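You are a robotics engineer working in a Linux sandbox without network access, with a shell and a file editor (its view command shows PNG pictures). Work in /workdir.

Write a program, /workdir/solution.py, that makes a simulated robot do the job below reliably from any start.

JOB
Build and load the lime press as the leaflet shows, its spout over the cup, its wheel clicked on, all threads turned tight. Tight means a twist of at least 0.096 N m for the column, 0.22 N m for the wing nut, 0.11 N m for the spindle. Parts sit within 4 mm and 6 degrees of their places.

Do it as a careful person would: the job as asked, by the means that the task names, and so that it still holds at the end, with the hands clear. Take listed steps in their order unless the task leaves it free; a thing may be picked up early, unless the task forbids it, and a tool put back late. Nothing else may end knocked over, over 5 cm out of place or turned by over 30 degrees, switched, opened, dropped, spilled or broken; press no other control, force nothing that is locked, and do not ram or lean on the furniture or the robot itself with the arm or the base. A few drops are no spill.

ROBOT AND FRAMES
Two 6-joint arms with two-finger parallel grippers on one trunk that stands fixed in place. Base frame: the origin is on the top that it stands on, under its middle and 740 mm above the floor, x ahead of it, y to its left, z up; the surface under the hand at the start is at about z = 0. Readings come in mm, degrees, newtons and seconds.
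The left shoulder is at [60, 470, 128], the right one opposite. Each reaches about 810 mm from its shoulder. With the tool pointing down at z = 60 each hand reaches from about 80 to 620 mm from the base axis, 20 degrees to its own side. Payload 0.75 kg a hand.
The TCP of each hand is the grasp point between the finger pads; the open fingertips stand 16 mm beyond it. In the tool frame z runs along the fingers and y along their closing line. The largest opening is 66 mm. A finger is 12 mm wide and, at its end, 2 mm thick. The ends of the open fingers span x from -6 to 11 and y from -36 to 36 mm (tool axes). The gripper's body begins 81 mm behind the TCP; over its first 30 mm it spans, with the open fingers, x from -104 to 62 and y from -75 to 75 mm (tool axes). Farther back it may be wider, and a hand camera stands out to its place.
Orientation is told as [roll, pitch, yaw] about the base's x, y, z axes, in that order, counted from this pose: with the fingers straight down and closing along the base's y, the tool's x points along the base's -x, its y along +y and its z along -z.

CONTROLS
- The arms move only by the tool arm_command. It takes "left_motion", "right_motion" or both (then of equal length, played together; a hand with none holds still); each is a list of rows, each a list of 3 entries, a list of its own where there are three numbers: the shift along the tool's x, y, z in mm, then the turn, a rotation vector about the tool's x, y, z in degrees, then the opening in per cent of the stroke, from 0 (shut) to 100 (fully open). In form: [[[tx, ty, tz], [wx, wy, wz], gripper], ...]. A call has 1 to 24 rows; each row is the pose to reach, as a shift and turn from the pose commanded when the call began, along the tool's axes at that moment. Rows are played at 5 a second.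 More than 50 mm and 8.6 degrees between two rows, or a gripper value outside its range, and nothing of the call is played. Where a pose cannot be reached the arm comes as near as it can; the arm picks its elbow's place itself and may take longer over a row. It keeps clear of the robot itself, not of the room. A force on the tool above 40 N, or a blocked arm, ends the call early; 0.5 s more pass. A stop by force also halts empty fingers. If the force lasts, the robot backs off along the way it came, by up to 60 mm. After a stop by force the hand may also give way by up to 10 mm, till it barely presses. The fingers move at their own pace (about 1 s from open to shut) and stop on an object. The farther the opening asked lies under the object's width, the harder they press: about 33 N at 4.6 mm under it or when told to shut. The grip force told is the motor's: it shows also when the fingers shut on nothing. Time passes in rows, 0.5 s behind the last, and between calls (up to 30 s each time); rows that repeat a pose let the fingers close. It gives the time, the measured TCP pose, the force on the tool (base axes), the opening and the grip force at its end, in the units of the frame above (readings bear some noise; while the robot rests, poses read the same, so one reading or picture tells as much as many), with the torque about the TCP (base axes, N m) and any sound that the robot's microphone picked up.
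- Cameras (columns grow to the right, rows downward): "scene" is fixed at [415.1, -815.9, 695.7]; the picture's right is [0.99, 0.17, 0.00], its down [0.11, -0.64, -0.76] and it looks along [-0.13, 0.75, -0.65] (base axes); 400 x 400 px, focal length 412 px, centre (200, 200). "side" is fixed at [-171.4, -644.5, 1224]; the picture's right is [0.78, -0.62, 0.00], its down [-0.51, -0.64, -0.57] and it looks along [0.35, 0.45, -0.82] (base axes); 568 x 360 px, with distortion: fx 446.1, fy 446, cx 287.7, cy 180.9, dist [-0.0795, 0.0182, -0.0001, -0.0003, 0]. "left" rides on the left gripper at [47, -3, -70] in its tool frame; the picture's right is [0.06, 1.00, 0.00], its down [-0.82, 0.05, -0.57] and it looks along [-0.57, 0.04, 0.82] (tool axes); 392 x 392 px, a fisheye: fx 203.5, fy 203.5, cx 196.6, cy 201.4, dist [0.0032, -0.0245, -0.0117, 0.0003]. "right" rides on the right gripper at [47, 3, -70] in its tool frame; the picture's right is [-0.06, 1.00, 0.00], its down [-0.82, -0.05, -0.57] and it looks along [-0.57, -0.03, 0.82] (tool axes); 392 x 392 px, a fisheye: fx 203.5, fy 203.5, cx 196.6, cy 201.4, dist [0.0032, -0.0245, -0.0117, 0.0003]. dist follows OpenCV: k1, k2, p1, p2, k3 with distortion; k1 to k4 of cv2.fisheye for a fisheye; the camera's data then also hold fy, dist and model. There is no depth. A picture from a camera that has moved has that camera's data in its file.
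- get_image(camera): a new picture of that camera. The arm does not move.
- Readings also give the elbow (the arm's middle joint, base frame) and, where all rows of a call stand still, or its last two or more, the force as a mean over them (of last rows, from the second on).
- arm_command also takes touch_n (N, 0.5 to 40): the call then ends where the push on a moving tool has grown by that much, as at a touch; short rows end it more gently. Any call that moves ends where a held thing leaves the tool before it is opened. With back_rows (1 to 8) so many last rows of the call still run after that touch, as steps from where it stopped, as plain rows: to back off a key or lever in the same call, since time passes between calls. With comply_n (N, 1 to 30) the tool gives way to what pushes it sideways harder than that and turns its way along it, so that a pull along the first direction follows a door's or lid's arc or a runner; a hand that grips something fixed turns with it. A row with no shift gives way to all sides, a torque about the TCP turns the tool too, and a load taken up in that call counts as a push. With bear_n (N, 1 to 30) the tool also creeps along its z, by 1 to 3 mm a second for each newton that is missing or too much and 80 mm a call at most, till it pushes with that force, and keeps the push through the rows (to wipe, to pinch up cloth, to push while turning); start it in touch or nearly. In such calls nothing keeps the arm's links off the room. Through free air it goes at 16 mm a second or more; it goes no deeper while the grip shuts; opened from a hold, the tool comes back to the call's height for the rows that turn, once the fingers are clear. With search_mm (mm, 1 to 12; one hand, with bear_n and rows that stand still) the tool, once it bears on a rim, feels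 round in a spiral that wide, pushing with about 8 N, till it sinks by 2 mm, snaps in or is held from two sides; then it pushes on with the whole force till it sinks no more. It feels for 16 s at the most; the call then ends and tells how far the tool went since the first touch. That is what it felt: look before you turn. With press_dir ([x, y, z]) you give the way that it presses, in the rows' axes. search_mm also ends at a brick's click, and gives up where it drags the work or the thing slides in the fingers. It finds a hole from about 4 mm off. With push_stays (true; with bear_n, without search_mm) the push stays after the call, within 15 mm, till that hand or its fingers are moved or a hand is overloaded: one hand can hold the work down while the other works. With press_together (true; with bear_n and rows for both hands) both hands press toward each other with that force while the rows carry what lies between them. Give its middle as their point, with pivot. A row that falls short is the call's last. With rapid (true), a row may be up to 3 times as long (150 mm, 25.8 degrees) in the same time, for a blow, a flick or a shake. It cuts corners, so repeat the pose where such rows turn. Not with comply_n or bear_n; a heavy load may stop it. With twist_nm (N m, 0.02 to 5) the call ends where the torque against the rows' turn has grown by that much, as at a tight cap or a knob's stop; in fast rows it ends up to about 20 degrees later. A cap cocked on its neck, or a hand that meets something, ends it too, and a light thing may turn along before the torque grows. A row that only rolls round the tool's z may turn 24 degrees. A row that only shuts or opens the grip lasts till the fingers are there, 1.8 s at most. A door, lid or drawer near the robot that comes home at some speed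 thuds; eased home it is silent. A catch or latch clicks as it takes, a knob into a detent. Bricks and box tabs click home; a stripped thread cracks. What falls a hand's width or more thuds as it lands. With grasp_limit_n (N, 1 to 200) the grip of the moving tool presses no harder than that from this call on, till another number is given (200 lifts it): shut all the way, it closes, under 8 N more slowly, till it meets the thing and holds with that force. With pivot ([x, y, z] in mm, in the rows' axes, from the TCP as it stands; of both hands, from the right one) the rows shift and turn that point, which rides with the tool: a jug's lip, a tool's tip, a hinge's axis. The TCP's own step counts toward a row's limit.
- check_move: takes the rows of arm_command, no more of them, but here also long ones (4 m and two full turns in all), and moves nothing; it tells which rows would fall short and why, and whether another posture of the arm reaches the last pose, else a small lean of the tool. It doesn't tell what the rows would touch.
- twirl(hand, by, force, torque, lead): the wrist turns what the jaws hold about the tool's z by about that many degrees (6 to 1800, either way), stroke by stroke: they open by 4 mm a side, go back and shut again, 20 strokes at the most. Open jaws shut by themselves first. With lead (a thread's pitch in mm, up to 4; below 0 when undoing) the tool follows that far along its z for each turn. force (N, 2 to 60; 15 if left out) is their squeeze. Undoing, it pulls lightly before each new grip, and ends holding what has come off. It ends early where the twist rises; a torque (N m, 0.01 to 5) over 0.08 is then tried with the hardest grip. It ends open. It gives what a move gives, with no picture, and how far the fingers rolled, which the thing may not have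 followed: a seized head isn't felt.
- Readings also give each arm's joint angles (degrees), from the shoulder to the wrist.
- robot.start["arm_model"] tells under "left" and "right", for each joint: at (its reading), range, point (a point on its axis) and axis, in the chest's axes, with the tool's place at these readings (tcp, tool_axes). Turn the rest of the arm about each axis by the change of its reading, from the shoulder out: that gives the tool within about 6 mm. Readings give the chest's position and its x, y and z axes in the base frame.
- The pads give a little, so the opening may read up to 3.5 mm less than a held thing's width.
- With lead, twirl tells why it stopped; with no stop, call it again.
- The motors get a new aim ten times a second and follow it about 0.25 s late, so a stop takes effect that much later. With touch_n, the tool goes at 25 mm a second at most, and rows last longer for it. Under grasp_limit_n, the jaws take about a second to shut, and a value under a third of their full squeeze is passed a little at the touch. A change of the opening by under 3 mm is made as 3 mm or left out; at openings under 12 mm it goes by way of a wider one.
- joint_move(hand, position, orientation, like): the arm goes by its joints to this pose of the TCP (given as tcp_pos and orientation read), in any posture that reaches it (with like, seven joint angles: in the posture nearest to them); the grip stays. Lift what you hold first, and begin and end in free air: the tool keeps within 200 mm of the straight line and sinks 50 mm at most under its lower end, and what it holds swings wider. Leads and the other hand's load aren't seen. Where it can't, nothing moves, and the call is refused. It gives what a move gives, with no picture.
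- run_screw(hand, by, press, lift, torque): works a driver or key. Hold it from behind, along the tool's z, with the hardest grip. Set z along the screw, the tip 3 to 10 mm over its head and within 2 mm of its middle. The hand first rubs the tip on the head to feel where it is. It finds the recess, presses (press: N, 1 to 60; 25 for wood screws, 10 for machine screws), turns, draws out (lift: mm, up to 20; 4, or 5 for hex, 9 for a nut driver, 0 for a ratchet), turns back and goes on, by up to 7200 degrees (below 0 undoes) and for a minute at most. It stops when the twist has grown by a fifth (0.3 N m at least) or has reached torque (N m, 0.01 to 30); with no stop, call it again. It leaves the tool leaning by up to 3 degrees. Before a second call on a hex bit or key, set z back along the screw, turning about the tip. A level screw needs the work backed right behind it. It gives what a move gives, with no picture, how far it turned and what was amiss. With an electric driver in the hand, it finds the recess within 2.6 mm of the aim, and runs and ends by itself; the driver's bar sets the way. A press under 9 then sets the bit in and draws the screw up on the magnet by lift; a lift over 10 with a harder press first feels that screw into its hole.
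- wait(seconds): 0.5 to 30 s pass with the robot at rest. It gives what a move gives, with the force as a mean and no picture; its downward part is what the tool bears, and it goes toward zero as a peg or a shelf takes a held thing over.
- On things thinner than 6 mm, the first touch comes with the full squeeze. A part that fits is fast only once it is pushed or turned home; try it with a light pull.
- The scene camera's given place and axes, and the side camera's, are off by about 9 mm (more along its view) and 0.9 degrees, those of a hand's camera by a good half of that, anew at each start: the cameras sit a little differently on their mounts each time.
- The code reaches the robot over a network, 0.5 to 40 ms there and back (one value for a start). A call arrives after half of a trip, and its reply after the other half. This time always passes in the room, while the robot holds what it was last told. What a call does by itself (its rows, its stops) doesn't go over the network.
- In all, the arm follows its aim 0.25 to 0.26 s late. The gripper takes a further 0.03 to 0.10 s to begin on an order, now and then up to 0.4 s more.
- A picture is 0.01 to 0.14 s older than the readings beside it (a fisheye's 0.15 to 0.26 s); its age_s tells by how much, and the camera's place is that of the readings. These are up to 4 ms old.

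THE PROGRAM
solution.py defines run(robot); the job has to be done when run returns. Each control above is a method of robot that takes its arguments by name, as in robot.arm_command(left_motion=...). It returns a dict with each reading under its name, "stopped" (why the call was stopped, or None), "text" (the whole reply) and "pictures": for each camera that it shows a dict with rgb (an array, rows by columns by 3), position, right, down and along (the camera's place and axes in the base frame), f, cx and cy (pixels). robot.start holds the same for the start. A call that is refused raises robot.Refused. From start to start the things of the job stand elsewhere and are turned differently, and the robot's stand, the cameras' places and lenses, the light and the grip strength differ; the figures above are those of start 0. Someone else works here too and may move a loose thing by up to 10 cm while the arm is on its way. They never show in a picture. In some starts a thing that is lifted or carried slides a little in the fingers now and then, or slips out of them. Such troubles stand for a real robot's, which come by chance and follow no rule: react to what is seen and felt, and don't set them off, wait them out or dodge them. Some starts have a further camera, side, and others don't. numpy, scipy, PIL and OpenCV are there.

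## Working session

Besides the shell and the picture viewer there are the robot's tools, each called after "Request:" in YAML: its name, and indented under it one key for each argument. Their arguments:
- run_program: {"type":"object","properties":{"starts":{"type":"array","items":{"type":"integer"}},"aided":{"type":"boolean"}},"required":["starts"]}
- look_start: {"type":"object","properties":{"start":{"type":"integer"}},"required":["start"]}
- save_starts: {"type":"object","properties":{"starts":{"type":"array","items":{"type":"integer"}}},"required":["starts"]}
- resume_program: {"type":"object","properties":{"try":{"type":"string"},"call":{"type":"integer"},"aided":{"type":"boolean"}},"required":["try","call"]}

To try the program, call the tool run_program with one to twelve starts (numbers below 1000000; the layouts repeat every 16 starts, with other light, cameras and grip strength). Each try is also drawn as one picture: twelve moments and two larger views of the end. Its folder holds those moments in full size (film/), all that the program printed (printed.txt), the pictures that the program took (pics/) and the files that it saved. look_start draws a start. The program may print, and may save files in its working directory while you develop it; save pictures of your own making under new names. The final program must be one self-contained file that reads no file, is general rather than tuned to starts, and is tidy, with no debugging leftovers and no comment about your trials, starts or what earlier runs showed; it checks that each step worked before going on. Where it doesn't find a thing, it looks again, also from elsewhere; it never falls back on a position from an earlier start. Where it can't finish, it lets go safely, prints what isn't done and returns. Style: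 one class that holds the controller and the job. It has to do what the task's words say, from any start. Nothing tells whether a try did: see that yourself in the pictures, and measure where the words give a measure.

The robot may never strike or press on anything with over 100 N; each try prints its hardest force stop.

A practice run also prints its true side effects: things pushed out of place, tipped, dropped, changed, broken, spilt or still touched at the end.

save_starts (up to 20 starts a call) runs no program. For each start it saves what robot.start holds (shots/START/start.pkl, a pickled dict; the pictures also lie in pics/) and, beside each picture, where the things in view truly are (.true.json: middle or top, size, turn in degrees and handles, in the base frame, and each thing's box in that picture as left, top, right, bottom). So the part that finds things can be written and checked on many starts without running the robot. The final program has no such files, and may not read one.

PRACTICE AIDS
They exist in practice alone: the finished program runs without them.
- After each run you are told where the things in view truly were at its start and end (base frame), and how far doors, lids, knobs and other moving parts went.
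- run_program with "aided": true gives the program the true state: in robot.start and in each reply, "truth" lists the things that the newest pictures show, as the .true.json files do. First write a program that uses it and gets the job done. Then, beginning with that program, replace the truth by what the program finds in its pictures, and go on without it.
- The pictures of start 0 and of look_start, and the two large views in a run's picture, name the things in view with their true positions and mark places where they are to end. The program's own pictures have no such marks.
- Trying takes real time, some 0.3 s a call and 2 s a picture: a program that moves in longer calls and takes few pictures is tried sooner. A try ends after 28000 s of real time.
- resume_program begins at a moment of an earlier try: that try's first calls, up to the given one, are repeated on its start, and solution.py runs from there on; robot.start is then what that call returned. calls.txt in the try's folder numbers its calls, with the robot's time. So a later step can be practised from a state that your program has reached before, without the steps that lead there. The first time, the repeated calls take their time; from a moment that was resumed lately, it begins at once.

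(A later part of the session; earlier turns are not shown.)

```bash
cd /workdir; cat src/d_search.py src/m_motion.py
```

```text
# ---------------------------------------------------------------- finding parts in pictures

def ramp(values, low, high):
    return np.clip((values - low) / (high - low), 0, 1)


def white_of(views):
    """The colour of a white-grey surface in a camera's pictures, from its least warm bright pixels."""
    colours = np.log(np.vstack([view.rgb[view.blocked == 0] for view in views]) + 4.0)
    level = np.percentile(colours[:, 1], 75)
    colours = colours[(colours[:, 1] > np.median(colours[:, 1])) & (colours.max(1) < np.log(250))]
    warmth = colours[:, 0] - colours[:, 2]
    white = np.median(colours[warmth <= np.percentile(warmth, 8)], 0)
    return np.clip(white - white[1], [-0.08, 0, -0.2], [0.13, 0, 0.05]) + level


def cue_image(view, cue):
    """How much each pixel looks like a material."""
    logs = np.log(cv2.GaussianBlur(view.rgb.astype(np.float32), (0, 0), 0.6) + 4) - view.arm.white.astype(np.float32)
    light = logs[..., 1]
    red, blue = logs[..., 0] - light, logs[..., 2] - light
    neutral = ramp(red - blue, 0.4, 0.24) * ramp(blue - red, 0.4, 0.25)
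    brown = ramp(red - blue, 0.3, 0.45) * ramp(red + blue, 0.25, 0.15) * ramp(red, 0.05, 0.15)
    return dict(blue=ramp(blue - red, 0.2, 0.45), green=ramp(red, 0.06, -0.03) * ramp(blue, -0.2, -0.45),
                red=ramp(red + blue, 0.2, 0.45), brass=ramp(blue + 0.3 * red, -0.38, -0.6) * ramp(red, -0.02, 0.05),
                black=neutral * ramp(light, -0.55, -0.9), steel=neutral * ramp(light, -1.5, -1.1),
                grey=neutral * ramp(light, -0.05, -0.3) * ramp(light, -1.5, -1.1),
                white=neutral * ramp(light, -0.4, -0.15), wood=brown * ramp(light, 0.0, -0.2) * ramp(red + blue, -0.04, -0.1),
                tray=brown * ramp(red + blue, -0.09, -0.04) * ramp(light, -0.05, -0.25))[cue]


GRID_STEP = 2.0
GRID = np.stack(np.meshgrid(np.arange(40, 640, GRID_STEP), np.arange(-600, 600, GRID_STEP), indexing="ij"), -1)


def plan_view(views, cue, height, window=np.s_[:]):
    """A cue on a level plane, as all views together show it, and how well each place is seen."""
    points = np.dstack([GRID[window], np.full(GRID[window].shape[:2], float(height))])
    total, seen = 0.0, 0.0
    for view in views:
        pixels, ray = project(view, points), view.camera[:3, 3] - points
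        distance = np.linalg.norm(ray, axis=2)
        weight = (sample(view.blocked, pixels, 1) == 0) * ramp(ray[..., 2] / distance, 0.4, 1) ** 2 * (300 / distance) ** 2
        total, seen = total + weight * sample(cue_image(view, cue), pixels), seen + weight
    return (total / (seen + 1e-3)).astype(np.float32), seen


def clear_sight(points, eye, obstacles):
    """Whether each point can be seen from the eye past these (frame, solids)."""
    clear = np.ones(len(points), bool)
    for frame, solids in obstacles:
        local, start = (points - frame[:3, 3]) @ frame[:3, :3], (eye - frame[:3, 3]) @ frame[:3, :3]
        low, high = np.minimum(local.min(0, initial=1e4), start), np.maximum(local.max(0, initial=-1e4), start)
        for body in solids:
            if (body.high > low).all() and (body.low < high).all():
                past = ~hidden(local + 2 * unit(start - local), start, body)
                if body.hollow:
                    radius, floor, top = body.hollow
                    at_top = local + (start - local) * ((top - local[:, 2]) / (start[2] - local[:, 2]))[:, None]
                    past |= (np.hypot(*at_top[:, :2].T) < radius) & (np.hypot(*local[:, :2].T) < radius) & (local[:, 2] > floor - 3)
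                clear &= past
    return clear


def fit_part(form, guess, views, doubt, reaches, wobble=0.12, hiding=()):
    """Lays a shape on its edges in the views. doubt: how far the guess may be off (shift and turn)."""
    middle, gleams = place(guess, form.middle), form.rests and abs(guess[2, 2]) < 0.5
    hiding = [(inverse(guess) @ frame, solids) for frame, solids in hiding]

    def frame_of(x):
        return moved(swung(guess, middle, x[3:6]), x[:3])

    def frames_of(x):
        frame = frame_of(x)
        return [pose(rotation=turn([*x[6 + 2 * index:][:2], 0])) @ inverse(view.camera) @ frame
                for index, view in enumerate(views)]

    def edges(eye):
        found = gleam(form, eye, guess[2, :3]) if gleams else outline(form, eye)
        clear = clear_sight(found[:, 0], eye, hiding)
        return found[clear] if clear.any() else found

    sights = [Data(lens=view.lens, image=grey_image(view.rgb) if gleams else view.image, blocked=view.blocked, edges=edges)
              for view in views]
    information = np.eye(6 + 2 * len(views)) / (wobble if len(views) > 1 else 0.01) ** 2
    information[:6, :6] = np.diag(np.asarray(doubt, float) ** -2) if np.ndim(doubt) == 1 else np.linalg.inv(doubt)
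    result = fit(sights, frames_of, information, reaches)
    result.frame, result.doubt = frame_of(result.x), np.linalg.inv(result.information)[:6, :6]
    return result


def edges_met(view, field, edges, shifts):
    """How well edge samples, moved by each of the shifts, meet the edges of a view."""
    along = unit(project(view, edges[:, 1]) - project(view, edges[:, 0]))
    direction = np.c_[along[:, 1] ** 2 - along[:, 0] ** 2, -2 * along[:, 0] * along[:, 1]]
    return (sample(field, project(view, edges[:, 0] + shifts[:, None])) * direction).sum((1, 2))


def best_shifts(form, guesses, views, span, hiding=(), count=3):
    """The frames near the guesses at which a shape's outline meets most edges; span is the range in x, y, z."""
    axes = [np.arange(-(half // 1.5), half // 1.5 + 1) * 1.5 for half in span]
    shifts = np.array(list(itertools.product(*axes)))
    scores = np.zeros((len(guesses), len(shifts)))
    for view in views:
        eye, field = view.camera[:3, 3], edge_field(view.image) * (view.blocked == 0)[..., None]
        for guess, score in zip(guesses, scores):
            edges = place(guess, outline(form, place(inverse(guess), eye), spacing=0.016))
            edges = edges[clear_sight(edges[:, 0], eye, hiding)]
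            score += edges_met(view, field, edges, shifts) / (len(edges) + 20)
    found = []
    for _ in range(count):
        guess, shift = np.unravel_index(scores.argmax(), scores.shape)
        found.append(moved(guesses[guess], shifts[shift]))
        scores[guess, np.linalg.norm(shifts - shifts[shift], axis=1) < 3.5] = -np.inf
    return found


def refit(form, guesses, views, span, tilt, hiding=(), wobble=0.12):
    """The best fit of a shape near any of the guesses; tilt is how far these may be turned out of level."""
    doubt = (2, 2, min(2.0, span[2] + 0.5), tilt, tilt, 6)
    fits = [fit_part(form, frame, views, doubt, (4, 2.5, 2) if tilt < 2 else (6, 4, 2.5, 2), wobble, hiding)
            for frame in best_shifts(form, guesses, views, span, hiding, 3 if len(guesses) == 1 else 6)]
    return max(fits, key=lambda result: result.support)


def aim_spout(form, frame, views, hiding=()):
    """Fits the pan anew after turning it so that its spout meets most edges."""
    guesses = [frame @ pose(rotation=turn(Z * yaw)) for yaw in np.arange(0, 360, 1.5)]
    scores = np.zeros(len(guesses))
    for view in views:
        field = edge_field(view.image) * (view.blocked == 0)[..., None]
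        for index, guess in enumerate(guesses):
            eye = place(inverse(guess), view.camera[:3, 3])
            edges = line_edges(hull(form.solids[2].corners, eye), form.solids[2].centre, eye, spacing=0.006)
            edges = place(guess, edges[~hidden(edges[:, 0], eye, form.solids[0])])
            scores[index] += edges_met(view, field, edges, np.zeros((1, 3)))[0]
    best = guesses[np.argmax(scores + 0.5 * (np.roll(scores, 1) + np.roll(scores, -1)))]
    return fit_part(form, best, views, (1, 1, 0.5, 0.3, 0.3, 2), (2.5, 2), hiding=hiding)


def lying_steel(form, frame, views, floors, hiding=(), span=13.5, yaws=range(0, 360, 8)):
    """The pose of a steel part on its side, found by its grey bands; floors are what it may lie on."""
    fields = [slope_field(grey_image(view.rgb)) * (view.blocked == 0)[..., None] for view in views]

    def match(guess, shifts):
        total = 0.0
        for view, field in zip(views, fields):
            eye = view.camera[:3, 3]
            edges = place(guess, gleam(form, place(inverse(guess), eye), guess[2, :3], 0.016))
            edges = edges[clear_sight(edges[:, 0], eye, hiding)]
            at = project(view, edges)
            inward = unit(at[:, 1] - at[:, 0])[:, ::-1] * [1, -1]
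            inward *= np.sign(((at[:, 2] - at[:, 0]) * inward).sum(1, keepdims=True))
            total += (sample(field, project(view, edges[:, 0] + shifts[:, None])) * inward).sum((1, 2)) / (len(edges) + 10)
        return total / len(views)

    steps = np.arange(-span, span + 1, 1.5)
    shifts, fits = np.array(list(itertools.product(steps, steps, [0]))), []
    for tilt, height in form.rests:
        middle = np.r_[place(frame, form.middle)[:2], height]
        guesses = [pose(middle - axes @ form.middle, axes) for yaw in yaws for axes in [turn(Z * yaw) @ turn(Y * tilt)]]
        scores = np.array([match(guess, shifts) for guess in guesses])
        guess, shift = np.unravel_index(scores.argmax(), scores.shape)
        result = fit_part(form, moved(guesses[guess], shifts[shift]), views, (2, 2, 0.7, 0.7, 0.7, 5), (4, 2.5, 2), hiding=hiding)
        points = place(result.frame, surface_points(form.solids))
        along = (points - result.frame[:3, 3]) @ result.frame[:3, 2] / form.height
        gaps = [abs(distance_to(floors, points[end])) for end in (along < 0.5, along > 0.5)]
        result.support = match(result.frame, np.zeros((1, 3)))[0] - 0.15 - 0.1 * ramp(max(gaps), 2, 5)
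        fits.append(result)
    return max(fits, key=lambda result: result.support)


def levelled(form, frame):
    return pose(place(frame, form.middle) - form.middle, turn(Z * heading(frame[:3, 0])))


def rest_near(form, frame, views, floors, hiding=(), span=9):
    """The pose in which a loose part rests, found anew round an earlier estimate."""
    middle, axis = place(frame, form.middle), frame[:3, 2]
    if abs(axis[2]) < 0.6 and form.rests:
        return lying_steel(form, frame, views, floors, hiding)
    if abs(axis[2]) < 0.6:
        rolls = (-16, 0, 16) if form.period else (0,)
        guesses = [swung(swung(frame, middle, axis * roll), middle, Z * yaw) for roll in rolls for yaw in range(0, 360, 15)]
        rough = best_shifts(form, guesses, views, (4.5, 4.5, 3), hiding, 4)
        return refit(form, rough + [frame], views, (span, span, 4.5), 6, hiding)
    if form.height > 100:
        return refit(form, [pose(middle - form.middle)], views, (span + 4, span + 4, 1.5), 0.4, hiding)
    level = levelled(form, frame)
    result = refit(form, [frame, level], views, (span, span, 6), 6, hiding)
    if result.support < 0.6:
        tipped = [swung(level, middle, turn(Z * side) @ X * 15) for side in range(0, 360, 45)]
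        result = max(result, refit(form, tipped, views, (span + 4, span + 4, 7.5), 6, hiding), key=lambda each: each.support)
    flat = refit(form, [levelled(form, result.frame)], views, (3, 3, 3), 0.4, hiding)
    if flat.support > 0.9 * result.support:
        result = flat
    return aim_spout(form, result.frame, views, hiding) if form.period == 360 else result


def colour_match(form, frame, views):
    """How much of a shape's own material the views show inside its outline."""
    values = []
    for view in views:
        inside = paint(np.zeros_like(view.blocked), view.lens, inverse(view.camera) @ frame, form.marks)
        values.append(cue_image(view, form.cue)[(inside > 0) & (view.blocked == 0)])
    values = np.hstack(values)
    return float(values.mean()) if len(values) else 0.0


def find_patch(views, cue, height, closing, free=lambda point: True):
    """The frame of the largest oblong of a material, with x along its long side."""
    window = np.s_[::2, ::2]
    patch = (plan_view(views, cue, height, window)[0] > 0.45).astype(np.uint8)
    patch = cv2.morphologyEx(patch, cv2.MORPH_OPEN, np.ones((3, 3), np.uint8))
    patch = cv2.morphologyEx(patch, cv2.MORPH_CLOSE, np.ones((closing, closing), np.uint8))
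    patch = cv2.morphologyEx(patch, cv2.MORPH_OPEN, np.ones((11, 11), np.uint8))
    count, labels = cv2.connectedComponents(patch)
    patches = [GRID[window][labels == label] for label in range(1, count)]
    patches = [points for points in patches if len(points) > 1000 and free(np.r_[points.mean(0), height])]
    if not patches:
        return None
    points = max(patches, key=len)
    centre, size, yaw = cv2.minAreaRect(points.astype(np.float32))
    return pose([*centre, 0], turn(Z * (yaw + 90 * (size[0] < size[1]))))


def resting(form, tilt):
    """The shape on a floor at height 0, its middle over the origin; when tilted its top points along x."""
    axes = turn(Y * tilt) @ turn(Z * 90 * (tilt % 180 > 0))
    low = min((body.corners @ axes[2]).min() for body in form.solids)
    return pose(-axes @ form.middle * [1, 1, 0] - Z * low, axes)


def laid(form, frame, point, yaw):
    """A frame turned to a yaw and set to rest on a level floor, its middle over the point."""
    lying, axes = abs(frame[2, 2]) < 0.6, frame[:3, :3]
    axes = turn(Z * (yaw - heading(axes[:, 2 if lying else 0]))) @ axes
    axes = turn_onto(axes[:, 2], turn(Z * yaw) @ turn(Y * (form.lies if lying else 0)) @ Z) @ axes
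    low = min((body.corners @ axes[2]).min() for body in form.solids)
    return pose(point - axes @ form.middle * [1, 1, 0] - Z * low, axes)


def likely_places(form, views, tilts, levels):
    """Poses at which the shape's material stands out from its surroundings, as (contrast, frame)."""
    found = []
    for tilt, floor in itertools.product(tilts, levels):
        rest = resting(form, tilt)
        marks = [place(rest, body.corners) for body in (form.solids if tilt else form.marks)]
        plan, seen = plan_view(views, form.cue, floor + np.vstack(marks)[:, 2].mean() + 2)
        period = 360 if tilt % 180 else form.period
        yaws = np.arange(0, period, 15) if period else [0]
        half = int(np.abs(np.vstack(marks)[:, :2]).max() / GRID_STEP) + 8
        scores = []
        for yaw in yaws:
            inside = np.zeros((2 * half + 1,) * 2, np.uint8)
            for mark in marks:
                cells = (mark @ turn(Z * yaw).T)[:, 1::-1] / GRID_STEP + half
                cv2.fillConvexPoly(inside, cv2.convexHull(np.round(cells * 4).astype(np.int32)), 1, shift=2)
            around = grown(inside, 5) - grown(inside, 1)
            scores.append(cv2.filter2D(plan, -1, inside / inside.sum() - around / around.sum(), borderType=cv2.BORDER_REPLICATE))
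        score = np.max(scores, 0) * (seen > 0.15)
        for _ in range(14):
            cell = np.unravel_index(score.argmax(), score.shape)
            if score[cell] > 0.1:
                yaw = yaws[np.argmax([each[cell] for each in scores])]
                found.append((score[cell], pose([*GRID[cell], floor], turn(Z * yaw)) @ rest))
            cv2.circle(score, (int(cell[1]), int(cell[0])), int(0.6 * half), 0, -1)
    return sorted(found, key=lambda entry: -entry[0])


def best_views(form, frame, views, count):
    """Those views that show most of a shape, and largest."""
    def worth(view):
        points = place(frame, np.vstack([body.corners for body in form.marks]))
        free = (sample(view.blocked, project(view, points), 1) == 0).mean()
        return free ** 2 / norm(points.mean(0) - view.camera[:3, 3]) if free > 0.4 else 0
    return [view for view in sorted(views, key=worth, reverse=True)[:count] if worth(view) > 0]


def sightings(form, views, tilts, levels, free, floors, known):
    """Likely poses of a shape at free places, the best match first; known things are left out of the views."""
    masked = []
    for view in views:
        cover = np.zeros_like(view.blocked)
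        for frame, solids in known:
            paint(cover, view.lens, inverse(view.camera) @ frame, solids)
        masked.append(Data(**{**vars(view), "blocked": view.blocked | grown(cover, 2)}))
    found = []
    places = [entry for entry in likely_places(form, masked, tilts, levels) if free(place(entry[1], form.middle))]
    for contrast, frame in places[:8]:
        showing = best_views(form, frame, masked, 3)
        if not showing:
            continue
        if form.rests and abs(frame[2, 2]) < 0.6:
            yaws = heading(frame[:3, 2]) + np.array([-10, 0, 10, 170, 180, 190])
            result = lying_steel(form, frame, showing, floors, span=15, yaws=yaws)
        else:
            result = refit(form, [frame], showing, (9, 9, 7.5), 2 if form.height > 100 else 7, wobble=0.25)
        if free(place(result.frame, form.middle)):
            found.append(Data(frame=result.frame, match=contrast + 1.5 * result.support, contrast=contrast, support=result.support))
    return sorted(found, key=lambda entry: -entry.match)


class Trouble(Exception):
    """A step has not come out as it should."""


ARM_DOUBT = np.array([1.2, 0.7, 0.7, 2, 2, 2, 4, 4, 5, 0.5, 0.5, 0.5])
POSTURE_DOUBT = 0.1
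STOCK = ("crossbar", "column", "column", "cup", "lime", "lime", "plunger", "wheel", "disc", "pan", "basket", "nut", "nut",
         "washer", "washer", "spindle")


class LimePress:
    def __init__(self, robot):
        self.robot = robot
        self.reply = robot.start
        self.arms = {}
        for index, hand in enumerate(HANDS):
            picture = robot.start["pictures"][hand]
            left, _, right = np.linalg.svd(np.array([picture[key] for key in ("right", "down", "along")]).T)
            self.arms[hand] = Data(
                name=hand, side=1 - 2 * index, errors=slice(12 * index, 12 * index + 12),
                shoulder=np.round(robot.start["chest position"]) + robot.start["arm_model"][hand]["point"][1],
                lens=Data(f=picture["f"], centre=np.array([picture["cx"], picture["cy"]]), dist=picture["dist"]),
                mount=inverse(self.read_pose(hand)) @ pose(picture["position"], left @ right),
                play=np.zeros(6), white=None, local=np.zeros(6), opening=OPEN, load=None, hold=None, grip=None)
        self.errors = np.zeros(27)
        self.doubt = np.diag(np.r_[ARM_DOUBT, ARM_DOUBT, 15, 15, 4] ** 2)
        self.base_guess = self.busy = None
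        self.clicked = self.started = False
        self.boards, self.parts = {}, []

    # ------------------------------------------------------------ where the arms are

    def read_pose(self, hand):
        roll, pitch, yaw = self.reply[hand + "_orientation"]
        return pose(self.reply[hand + "_tcp_pos"], turn(Z * yaw) @ turn(Y * pitch) @ turn(X * roll) @ DOWN)

    def read_joints(self, arm):
        return joints_for(arm.shoulder, self.read_pose(arm.name))

    def offsets(self, arm):
        return self.errors[arm.errors][:6] + arm.local

    def joints(self, arm):
        return self.read_joints(arm) + self.offsets(arm)

    def tool(self, arm):
        return forward(arm.shoulder, self.joints(arm))

    def width(self, arm):
        return self.reply[arm.name + "_grip_width"]

    def base(self, errors=None):
        x, y, yaw = (self.errors if errors is None else errors)[24:]
        return nudged(self.base_guess, np.array([x, y, 0, 0, 0, yaw]))

    # ------------------------------------------------------------ moving

    def send(self, arm, rows, **options):
        rows = [[row[:3, 3].tolist(), turn_vector(row[:3, :3]).tolist(), arm.opening / OPEN * 100] for row in rows]
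        self.reply = self.robot.arm_command(**{arm.name + "_motion": rows}, **options)
        self.clicked |= any(sound in str(self.reply.get("heard")) for sound in ("snap", "click"))
        if arm.load and (self.width(arm) < arm.grip.width - 4.5 or "left the tool" in str(self.reply["stopped"])):
            self.lose(arm)
        return not self.reply["stopped"] and "out of reach" not in self.reply["text"]

    def lose(self, arm):
        """Notes that the load has fallen, somewhere under the hand."""
        part, middle = arm.load, place(self.tool(arm) @ arm.hold, arm.load.shape.middle)
        part.frame, part.fallen, part.lost = pose([*middle[:2], 5]), True, True
        arm.load = arm.hold = None
        arm.play = -sag(arm.shoulder, self.read_joints(arm))
        raise Trouble(f"the {part.kind} has slipped out of the fingers")

    def run_joints(self, arm, track, contact=False, **options):
        """Follows joint angles, leading each joint by its sag and by the play that friction causes."""
        last, play = self.read_joints(arm), arm.play
        aims = [forward(arm.shoulder, last + sag(arm.shoulder, last) + play)]
        limit = 3 if options.get("rapid") else 1
        for q in np.array(track) - self.offsets(arm):
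            play = play + (np.sign(q - last) * JOINT_PLAY - play) * ramp(np.abs(q - last), 0.015, 0.045)
            last, aim = q, q + sag(arm.shoulder, q) + play
            before = aims[-1]
            step = difference(forward(arm.shoulder, aim), before)
            count = int(max(norm(step[:3]) / 49, norm(step[3:]) / 8.4) / limit) + 1
            aims += [nudged(before, step * (index + 1) / count) for index in range(count)]
        for first in range(0, len(aims) - 1, 24):
            arrived = self.send(arm, [inverse(aims[first]) @ row for row in aims[first + 1:first + 25]], **options)
            if not arrived:
                break
        now = self.read_joints(arm)
        lead = aim - now - sag(arm.shoulder, now)
        if not arrived:
            arm.play = -sag(arm.shoulder, now) if self.reply["stopped"] else np.zeros(6)
        else:
            arm.play = lead if contact else np.clip(lead, -1.15 * JOINT_PLAY, 1.15 * JOINT_PLAY)
        return arrived

    def paced(self, arm, joints_at, pace, ease=True):
        """Rows along a way, none longer than pace, the last ones shorter."""
        samples = [forward(arm.shoulder, joints_at(part)) for part in np.linspace(0, 1, 9)]
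        steps = np.array([difference(b, a) for a, b in zip(samples, samples[1:])])
        count = 8 * max(np.linalg.norm(steps[:, :3], axis=1).max() / pace,
                        np.linalg.norm(steps[:, 3:], axis=1).max() / min(15.0, pace / 3))
        parts = list(np.linspace(0, 1, int(count) + 2)[1:])
        if ease:
            parts[-1:] = [1 - 0.4 / len(parts), 1 - 0.12 / len(parts), 1]
        return [joints_at(part) for part in parts]

    def slide(self, arm, goal, pace=20.0, **options):
        """Moves the tool on a straight line."""
        start = self.tool(arm)
        step = difference(goal, start)
        track = self.paced(arm, lambda part: joints_for(arm.shoulder, nudged(start, step * part)), pace)
        return self.run_joints(arm, track, **options)

    def grip(self, arm, width, **options):
        arm.opening = float(np.clip(width, 0, OPEN))
        self.send(arm, [np.eye(4)], **options)

    # ------------------------------------------------------------ finding a way

    def furniture(self):
        """The boards and the base with the leaflet behind it, each as (frame, solids), its flat plate first."""
        found = [(board.frame, board.shape.solids) for board in self.boards.values()]
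        return found + ([] if self.base_guess is None else [(self.base(), BASE.solids + LEAFLET.solids)])

    def placed(self, without=()):
        return [(part.frame, part.shape.solids) for part in self.parts
                if part.frame is not None and not any(part is other for other in without)]

    def obstacles(self, without=()):
        return self.furniture() + self.placed(without)

    def clearance(self, arm, q, obstacles, carried):
        """The room around the hand, the forearm and the carried points (tool axes) at these joint angles."""
        elbow, wrist, _, tool = arm_frames(arm.shoulder, q)
        points = place(tool, np.vstack([HAND_POINTS, carried]))
        forearm = np.linspace(wrist, elbow, 20) - Z * 32
        beside, above = np.linalg.norm(points[:, :2] - arm.shoulder[:2], axis=1) - 100, points[:, 2] - 80
        own = min(np.hypot(beside.clip(0), above.clip(0)).min() - 5, distance_to_link(points, arm.shoulder, elbow) - 35)
        return min(distance_to(obstacles, np.vstack([points, forearm])), points[:, 2].min(), own)

    def allowed(self, arm, tool):
        """Asks the robot whether it lets the arm come so near to its own body."""
        if norm((tool[:3, 3] - arm.shoulder)[:2]) > 330:
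            return True
        q = joints_for(arm.shoulder, tool) - self.offsets(arm)
        row = inverse(self.read_pose(arm.name)) @ forward(arm.shoulder, q + sag(arm.shoulder, q))
        rows = [[row[:3, 3].tolist(), turn_vector(row[:3, :3]).tolist(), 100]]
        return "no clear posture" not in self.robot.check_move(**{arm.name + "_motion": rows})["text"]

    def carried_points(self, arm):
        points = finger_points(self.width(arm))
        return np.vstack([points, place(arm.hold, surface_points(arm.load.shape.solids))]) if arm.load else points

    def travel(self, arm, goal, pace=48.0):
        """Takes the hand to a pose by the shortest of several arches that leaves room all round."""
        if self.busy not in (None, arm):
            self.park(self.busy)
        self.busy, arm.local = arm, np.zeros(6)
        obstacles, carried = self.obstacles([arm.load]), self.carried_points(arm)
        ends = self.joints(arm), joints_for(arm.shoulder, goal)
        frames = [forward(arm.shoulder, q) for q in ends]

        def raised(frame, height, pull):
            inward = unit((arm.shoulder - frame[:3, 3]) * [1, 1, 0])
            pull = min(pull, max(0.0, norm((arm.shoulder - frame[:3, 3])[:2]) - 280))
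            frame = moved(frame, Z * max(0.0, height - frame[2, 3]) + inward * pull)
            for _ in range(20):
                if norm(frame[:3, 3] - HAND_LENGTH * frame[:3, 2] - arm.shoulder) < 597:
                    break
                frame = moved(frame, inward * 8)
            return np.clip(joints_for(arm.shoulder, frame), *JOINT_LIMITS)

        def length(a, b):
            return max(norm(forward(arm.shoulder, a)[:3, 3] - forward(arm.shoulder, b)[:3, 3]),
                       2.5 * np.abs(a - b).max())

        wanted = [min(30.0, self.clearance(arm, q, obstacles, carried)) - 1.5 for q in ends]
        lowest = min(frame[2, 3] for frame in frames)
        routes = [list(ends)] + [[ends[0], *(raised(frame, height, pull) for frame in frames), ends[1]]
                                 for height in lowest + np.array([20, 50, 90, 130, 180, 240]) for pull in (0, 70, 160)]
        best, best_cost = None, np.inf
        for total, route in sorted(((sum(map(length, r, r[1:])), r) for r in routes), key=lambda entry: entry[0]):
            cost, gone = total, 0.0
            for a, b in zip(route, route[1:]):
                span = length(a, b)
                count = int(span / 14) + 1
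                for part in (np.arange(count) + 0.5) / count:
                    if cost >= best_cost:
                        break
                    at = gone + part * span
                    need = min(30.0, wanted[0] + 0.15 * at, wanted[1] + 0.15 * (total - at))
                    room = self.clearance(arm, a + part * (b - a), obstacles, carried)
                    cost += 0.5 * max(0.0, need - room) ** 2 + 3000 * (room < min(4.0, need))
                gone += span
            if cost < best_cost:
                best, best_cost = route, cost
        if best_cost > 3000:
            raise Trouble(f"the {arm.name} arm finds no free way")
        track = []
        for a, b in zip(best, best[1:]):
            if b is best[-1] or length(a, b) > 1:
                track += self.paced(arm, lambda part: a + part * (b - a), pace, ease=b is best[-1])
        if not self.run_joints(arm, track, rapid=True) and norm(self.tool(arm)[:3, 3] - goal[:3, 3]) > 12:
            raise Trouble(f"the {arm.name} arm has been stopped on its way")

    def facing(self, arm, azimuth, radius, height, lean=0.0, roll=0.0):
        """A pose given from the arm's shoulder, with the azimuth counted towards the other arm."""
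        yaw = -arm.side * azimuth
        position = arm.shoulder * [1, 1, 0] + turn(Z * yaw) @ [radius, 0, height]
        return pose(position, tool_axes(yaw + roll, lean))

    def park(self, arm):
        self.travel(arm, self.facing(arm, 10, 270, 230))
        self.busy = None
```

```bash
cd /workdir; cat src/n_sight.py src/o_stock.py src/s_job.py src/x_dbg.py src/z_run.py ex_full.py
```

```text
    # ------------------------------------------------------------ looking

    def look(self, arm):
        self.reply = self.robot.wait(seconds=0.5)
        rgb = self.robot.get_image(camera=arm.name)["pictures"][arm.name]["rgb"]
        view = Data(arm=arm, lens=arm.lens, rgb=rgb, image=colour_image(rgb), joints=self.read_joints(arm),
                    width=self.width(arm), local=arm.local)
        return self.aligned(view)

    def camera(self, view, errors, local):
        own = errors[view.arm.errors]
        return forward(view.arm.shoulder, view.joints + own[:6] + local) @ nudged(view.arm.mount, own[6:])

    def aligned(self, view):
        """Brings a view's camera pose and the mask of its own gripper up to date."""
        view.camera = self.camera(view, self.errors, view.local)
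        view.mount = nudged(view.arm.mount, self.errors[view.arm.errors][6:])
        view.blocked = grown(gripper_mask(view.lens, view.mount, view.width, view.rgb.shape[:2]), 3)
        return view

    def learn_mount(self, arm, views):
        """Finds how the camera sits on the gripper from the outlines of the fingers."""
        sights = [Data(lens=arm.lens, image=dark_image(view.rgb), blocked=0 * view.blocked,
                       edges=lambda eye, width=view.width: finger_edges(width)) for view in views]
        prior = np.diag(ARM_DOUBT[6:] ** -2)
        result = fit(sights, lambda x: [inverse(nudged(arm.mount, x))] * len(views), prior, (30, 20, 12, 6, 3, 2))
        if result.support > 0.4:
            own = slice(arm.errors.start + 6, arm.errors.stop)
            self.errors[own] = result.x
            self.doubt[own, own] = np.linalg.inv(result.information) + np.diag([0.2, 0.2, 0.5, 0.1, 0.1, 0.1]) ** 2

    def learn_from_base(self, view, reaches=(6, 4, 2.5), hiding=()):
        """Refines the errors of the arm and the place of the base from the base's edges in a view.

        Tells whether the base has been found, or None if too little of it shows.
        """
        blocked = self.aligned(view).blocked.copy()
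        for frame, solids in hiding:
            paint(blocked, view.lens, inverse(view.camera) @ frame, solids)
        information = np.eye(33) / POSTURE_DOUBT ** 2
        information[:27, :27] = np.linalg.inv(self.doubt)

        def frames_of(x):
            errors = self.errors + x[:27]
            return [inverse(self.camera(view, errors, x[27:])) @ self.base(errors)]

        sight = Data(lens=view.lens, image=red_image(view.rgb), blocked=grown(blocked, 3), edges=base_edges)
        result = fit([sight], frames_of, information, reaches)
        if result.count < 30 or result.support < 0.45:
            return False if result.count > 60 and result.support < 0.3 else None
        self.errors = self.errors + result.x[:27]
        self.doubt = np.linalg.inv(result.information)[:27, :27]
        view.local = result.x[27:]
        self.aligned(view)
        self.follow_base()
        return True

    def follow_base(self):
        for part in self.parts:
            if part.seat is not None:
                part.frame = self.base() @ part.seat

    def survey(self, arm, shift=0):
        """Views of the arm's half of the table."""
        views = []
        stops = ((48, 440, 8), (46, 290, 0), (14, 290, 0), (20, 440, 5))
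        for azimuth, radius, lean in stops:
            self.travel(arm, self.facing(arm, azimuth + shift, radius, 245, lean))
            views.append(self.look(arm))
        return views

    def look_round(self, shift):
        return [view for arm in self.arms.values() for view in self.survey(arm, shift)]

    def viewpoint(self, target, yaw, lean, distance):
        """The tool pose that shows a point at this distance from the camera, clear of the fingers."""
        axes = tool_axes(yaw, lean)
        return pose(target - axes @ ([47, 0, -70] + distance * unit([-0.3, 0, 1])), axes)

    def calibrate(self):
        """Looks the table over, finds the base and learns from it how far the arms' readings are off."""
        left, right = self.arms.values()
        views = []
        for arm in (left, right):
            own = self.survey(arm)
            self.learn_mount(arm, own)
            arm.white = white_of([self.aligned(view) for view in own])
            views += own
        self.place_base(views)
        for arm in (right, left):
            for roll, lean, distance in ((0, 12, 300), (55, 10, 280), (0, 30, 300)):
                views.append(self.view_base(arm, roll, lean, distance, 225))
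            self.park(arm)
        for view in views[:8]:
            self.learn_from_base(view, (10, 6, 4, 2.5))
        return [self.aligned(view) for view in views]

    def find_base_again(self, arm):
        """Looks at the base from farther off and, where it has been moved, takes up its new place."""
        views = []
        for roll in (0, 40, -40):
            views.append(self.view_base(arm, roll, 15, 330, 280))
            if views[-1].fitted:
                return
        before = self.base_guess, self.errors.copy(), self.doubt.copy()
        with contextlib.suppress(Trouble):
            self.place_base(views)
            if sum(bool(self.learn_from_base(view, (22, 14, 8, 5, 3, 2.5), self.in_view(None))) for view in views) > 1:
                return
        self.base_guess, self.errors, self.doubt = before
        self.follow_base()

    def place_base(self, views):
        """Takes a first guess of the base's place from its red plate."""
        patch = find_patch(views, "red", PLATE_TOP, 4)
        if patch is None:
            raise Trouble("the base is not to be seen")
        self.base_guess = pose(patch[:3, 3], turn(Z * wrap(heading(patch[:3, 1]), 180)))
        self.errors[24:], self.doubt[24:], self.doubt[:, 24:] = 0, 0, 0
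        self.doubt[24:, 24:] = np.diag([15, 15, 4]) ** 2

    def view_base(self, arm, roll, lean, distance, lowest):
        middle = place(self.base(), [0, 0, PLATE_TOP])
        azimuth = heading(middle - arm.shoulder)
        goal = self.viewpoint(middle, azimuth - arm.side * roll, lean, distance)
        goal = moved(goal, Z * max(0.0, lowest - goal[2, 3]))
        while reach_to_spare(arm.shoulder, goal) < 5 and norm((goal[:3, 3] - arm.shoulder)[:2]) > 350:
            goal = moved(goal, turn(Z * azimuth) @ X * -10)
        self.travel(arm, goal)
        view = self.look(arm)
        view.fitted = self.learn_from_base(view, (22, 14, 8, 5, 3, 2.5), self.in_view(None) if self.started else ())
        return view

    # ------------------------------------------------------------ finding the parts

    def take_stock(self, views):
        """Notes where the boards and all parts lie."""
        for kind, form, closing in (("board", BOARD, 4), ("tray", TRAY, 11)):
            patch = find_patch(views, form.cue, 10, closing, self.is_free)
            if patch is not None:
                guesses = [patch @ pose(rotation=turn(Z * yaw)) for yaw in (0, 90, 180, 270)]
                fits = [fit_part(form, guess, best_views(form, guess, views, 4), (10, 10, 0.3, 0.1, 0.1, 4),
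                                 (12, 8, 4, 2.5), 0.25) for guess in guesses]
                self.boards[kind] = Data(frame=max(fits, key=lambda result: result.support).frame, shape=form)
        for kind in STOCK:
            part = Data(kind=kind, shape=SHAPES[kind], frame=None, seat=None, misses=[], failures=[], fallen=False, lost=False, retried=False)
            self.parts.append(part)
            part.frame = next(iter(self.spot(part, views)), None)

    def is_free(self, point, part=None):
        """Whether a loose part may lie here: not under the leaflet, within the press or within another part."""
        x, y, _ = place(inverse(self.base()), point)
        others = self.placed([part]) + [(self.base(), BASE.solids[1:] if part and part.fallen else BASE.solids)]
        return (not (x > 186 and abs(y) < 212 + 35 * (x > 200)) and distance_to(others, point[None]) > 3
                and all(norm(point[:2] - arm.shoulder[:2]) > 105 for arm in self.arms.values())
                and point[0] > 70 and abs(point[1]) < 570
                and not (part and any(norm(point - miss) < 15 for miss in part.misses)))

    def spot(self, part, views):
        """The free places at which the views may show a part, the likeliest first."""
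        if not views:
            return []
        form = part.shape
        known = self.placed([part]) + [(self.base(), (BASE.solids[1:] if part.fallen and form.cue != "red" else BASE.solids) + LEAFLET.solids)]
        if form.cue == "steel" and "board" in self.boards:
            known.append((self.boards["board"].frame, BOARD.solids))
        tilts = (form.lies,) if part.kind == "spindle" else (0, form.lies) if form.lies and (part.fallen or part.kind == "nut") else (0,)
        levels = (5, 20) if part.fallen else (20,) if part.kind == "washer" else (5,)
        found = sightings(form, views, tilts, levels, lambda point: self.is_free(point, part), self.floors(), known)
        frames = [entry.frame for entry in found]
        if part.kind == "column" and "tray" in self.boards:
            stands = [pose(point) for point in place(self.boards["tray"].frame, COLUMN_PLACES)]
            frames = [frame for frame in stands if self.is_free(place(frame, form.middle), part)] + frames
        return frames

    # ------------------------------------------------------------ the job

    def steps(self):
        """The leaflet's steps in their order, each as what is done, with which part and at which site."""
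        parts = {kind: [part for part in self.parts if part.kind == kind] for kind in SHAPES}
        (cup,), (pan,), (disc,), (basket,), (plunger,), (bar,), (spindle,), (wheel,) = (parts[kind] for kind in (
            "cup", "pan", "disc", "basket", "plunger", "crossbar", "spindle", "wheel"))
        sides = (STUD_SPAN, -STUD_SPAN)
        return [
            (self.stack, cup, site(None, [RING_AT, 0, PLATE_TOP], 7.3)),
            (self.stack, pan, site(None, [PRESS_AT, 0, 52], 8, 1.6, yaw=180)),
            (self.stack, disc, site(pan, [0, 0, 11.2], 8, 1.3)),
            (self.stack, basket, site(disc, [0, 0, 0], 8)),
            *((self.stack, lime, site(basket, [0, 0, floor], 62 - floor, release=62 - floor))
              for lime, floor in zip(parts["lime"], (8, 20))),
            (self.stack, plunger, site(basket, [0, 0, 33], 29, release=1)),
            *((self.fasten, column, site(None, [PRESS_AT, side, PLATE_TOP], 16, release=5))
              for column, side in zip(parts["column"], sides)),
            (self.stack, bar, site(None, [PRESS_AT, 0, 156.5], 28.5, 1.0, yaw=90)),
            *((self.stack, washer, site(bar, [side, 0, 12], 16.5, 1.3, release=5.5)) for washer, side in zip(parts["washer"], sides)),
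            *((self.fasten, nut, site(bar, [side, 0, 14.5], 14, 1.5, release=7.5)) for nut, side in zip(parts["nut"], sides)),
            (self.fasten, spindle, site(bar, [0, 0, -4.5], 22.5, 2.0, release=20, sink=1.1)),
            (self.click_on, wheel, site(bar, [0, 0, 61.5], 12, 1.3, release=2, push=18)),
        ]

    def carry_out(self, action, part, site):
        """Does one step; after trouble it clears the hand and tries again."""
        for attempt in range(6):
            part.retried = attempt > 0
            try:
                return action(part, site)
            except (Trouble, self.robot.Refused) as trouble:
                print(f"{trouble}.")
                with contextlib.suppress(Trouble, self.robot.Refused):
                    self.recover(put_back=attempt % 2)
        raise Trouble(f"the {part.kind} cannot be fitted")

    def recover(self, put_back):
        """Raises the working hand; an empty one is opened, a load may be put back to be taken anew."""
        arm = self.busy
        if arm is None:
            return
        if not arm.load:
            self.grip(arm, min(OPEN, self.width(arm) + 10), grasp_limit_n=200)
        tool = self.tool(arm)
        ways = [moved(tool, Z * 25), tool @ pose(-Z * 25), moved(tool, Z * 15 + unit(arm.shoulder - tool[:3, 3]) * 15)]
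        obstacles, carried = self.obstacles([arm.load]), self.carried_points(arm)
        best = max(ways, key=lambda way: self.room_at(arm, way, obstacles, carried))
        if reach_to_spare(arm.shoulder, best) > 0:
            self.slide(arm, best, 8)
        if not arm.load:
            self.grip(arm, OPEN)
        elif put_back:
            arm.load.failures.append((arm, arm.grip))
            self.put_down(arm, arm.load.source)

    def withdraw(self):
        """Puts down what is still held and takes the hands away from the press."""
        for _ in range(3):
            with contextlib.suppress(Trouble, self.robot.Refused):
                if self.busy and self.busy.load:
                    self.put_down(self.busy, self.busy.load.source)
                if self.busy:
                    self.park(self.busy)
                return
            with contextlib.suppress(Trouble, self.robot.Refused):
                self.recover(put_back=False)

    def prepare(self):
        """Finds the base and the parts, and calibrates both hands at the base."""
        self.take_stock(self.calibrate())
        for arm in self.arms.values():
            for roll, lean in ((0, 25), (50, 5), (-50, 5)):
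                with contextlib.suppress(Trouble):
                    self.view_base(arm, roll, lean, 170, 120)
        self.started = True

    def build(self):
        steps = None
        try:
            self.prepare()
            steps = self.steps()
            while steps:
                self.carry_out(*steps[0])
                steps.pop(0)
            print("The press is built and loaded.")
        except (Trouble, self.robot.Refused) as trouble:
            print(f"Stopped: {trouble}. Not fitted:", ", ".join(step[1].kind for step in steps) if steps else "all parts")
        finally:
            self.withdraw()


import pickle,time,traceback,base64,zlib,sys
np.set_printoptions(precision=1,suppress=True,linewidth=200)
T0=time.time(); LOG=[]; TRUTH={}; STATES={}; RESUME=[]
class Spy:
    def __init__(s,robot):
        s.r=robot; s.start=robot.start; s.n=0; s.note(robot.start); s.last=robot.start
    def note(s,r):
        if r.get('truth'):
            T=r['truth']; T=T['things'] if isinstance(T,dict) else T
            for n in {t['name'] for t in T}:
                new=[t for t in T if t['name']==n]
                if len(new)>=len(TRUTH.get(n,[])): TRUTH[n]=new
                else: TRUTH[n]=new+sorted(TRUTH[n],key=lambda o:-min(norm(np.subtract(o['centre'],t['centre'])) for t in new))[:len(TRUTH[n])-len(new)]
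    def __getattr__(s,k):
        f=getattr(s.r,k)
        if k=='Refused': return f
        def g(**a):
            r=f(**a); s.n+=1; s.note(r); s.last=r
            if r.get('stopped') or 'out of reach' in r.get('text','') or any(w in r.get('text','').lower() for w in('sound','click','snap','thud','crack','heard')): print('  [%d %.0fs]'%(s.n,r.get('time',0)),' / '.join(l.replace('; the commanded pose is now the measured one','') for l in r['text'].split('\n') if l and not l.startswith(('left_','right_','chest','time')) and 'joints allow' not in l)[:200])
            return r
        return g
_look=LimePress.look
def look(c,arm,tag=None):
    v=_look(c,arm); v.tag=tag or sys._getframe(1).f_code.co_name; v.n=c.robot.n; v.t=c.reply['time']; v.truth=c.robot.last.get('truth'); v.hold=None if arm.hold is None else arm.hold.copy(); v.load=arm.load and arm.load.kind
    v.errors=c.errors.copy(); v.parts=[(p.kind,None if p.frame is None else p.frame.copy()) for p in c.parts]; LOG.append(v)
    if len(LOG)>24: LOG[-24]=slim(LOG[-24])
    return v
LimePress.look=look
def slim(v):
    d=dict(vars(v)); d['arm']=Data(**{k:x for k,x in vars(v.arm).items() if k not in('load',)})
    for k in ('image','blocked','cues'): d.pop(k,0)
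    return Data(**d)
def mark(c,name=''):
    d={k:x for k,x in vars(c).items() if k not in('robot','reply')}
    STATES[c.robot.n]=zlib.compress(pickle.dumps(d)); pickle.dump(STATES,open('states.pkl','wb')); print('== mark',c.robot.n,'t=%.0f wall=%.0f'%(c.reply['time'],time.time()-T0),name)
def save(c):
    pickle.dump(Data(views=[slim(v) for v in LOG],errors=c.errors,doubt=c.doubt,base_guess=c.base_guess,parts=[(p.kind,p.frame) for p in c.parts]),open('log.pkl','wb'))
    pickle.dump(STATES,open('states.pkl','wb'))
def say(c): print(' / '.join(l for l in c.reply['text'].split('\n') if l and not l.startswith(('left_','right_','chest','time'))))
def tr(name): return [(t['centre'],t['yaw'],t['tilt']) for n in TRUTH if name in n for t in TRUTH[n]]
def rel(name):
    if 'red press base' not in TRUTH: return []
    b=TRUTH['red press base'][0]; R=turn(Z*(b['yaw']+90)).T
    return [((R@(np.array(t['centre'])-[*b['centre'][:2],0])).round(1).tolist(),t['yaw'],t['tilt']) for n in TRUTH if name in n for t in TRUTH[n]]
def P(c,kind,i=0): return [p for p in c.parts if p.kind==kind][i]
def near_truth(c,part):
    m=place(inverse(c.base())@part.frame,part.shape.middle)
    return min(rel(part.kind),key=lambda x:norm(x[0]-m),default='')
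def run(robot):
    if RESUME and robot.start.get('time',1)>0:
        if 'right_tcp_pos' not in robot.start: robot.start=robot.wait(seconds=0.5)
        STATE=min(RESUME,key=lambda r:abs(r[0]-robot.start['time']))[1:]
        c=LimePress.__new__(LimePress); c.robot=Spy(robot); c.robot.n=STATE[0]; c.reply=robot.start; vars(c).update(pickle.loads(zlib.decompress(base64.b64decode(STATE[1]))))
        for p in c.parts: p.shape=SHAPES.get(p.kind,p.shape); [setattr(p,k,getattr(p,k,x)) for k,x in dict(fallen=False,lost=False,retried=False,failures=[]).items()]
        for k,b in c.boards.items(): b.shape=TRAY if k=='tray' else BOARD
        if 'right_tcp_pos' not in c.reply: c.reply=robot.wait(seconds=0.5)
    else: c=LimePress(Spy(robot))
    try: experiment(c)
    except Exception: traceback.print_exc(file=sys.stdout)
    finally: save(c)


def run(robot):
    LimePress(robot).build()
def experiment(c):
    if not c.parts: c.prepare(); mark(c)
    try:
        for f,p,s in c.steps():
            if not getattr(p,'done',0):
                c.carry_out(f,p,s); p.done=1; print('TRUE',p.kind,near_truth(c,p),tr('base')); mark(c,p.kind)
        out='ALL DONE'
    except Trouble as e: out='FAILED %s'%e
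    finally: c.withdraw()
    print(' '*700); print(out)
```

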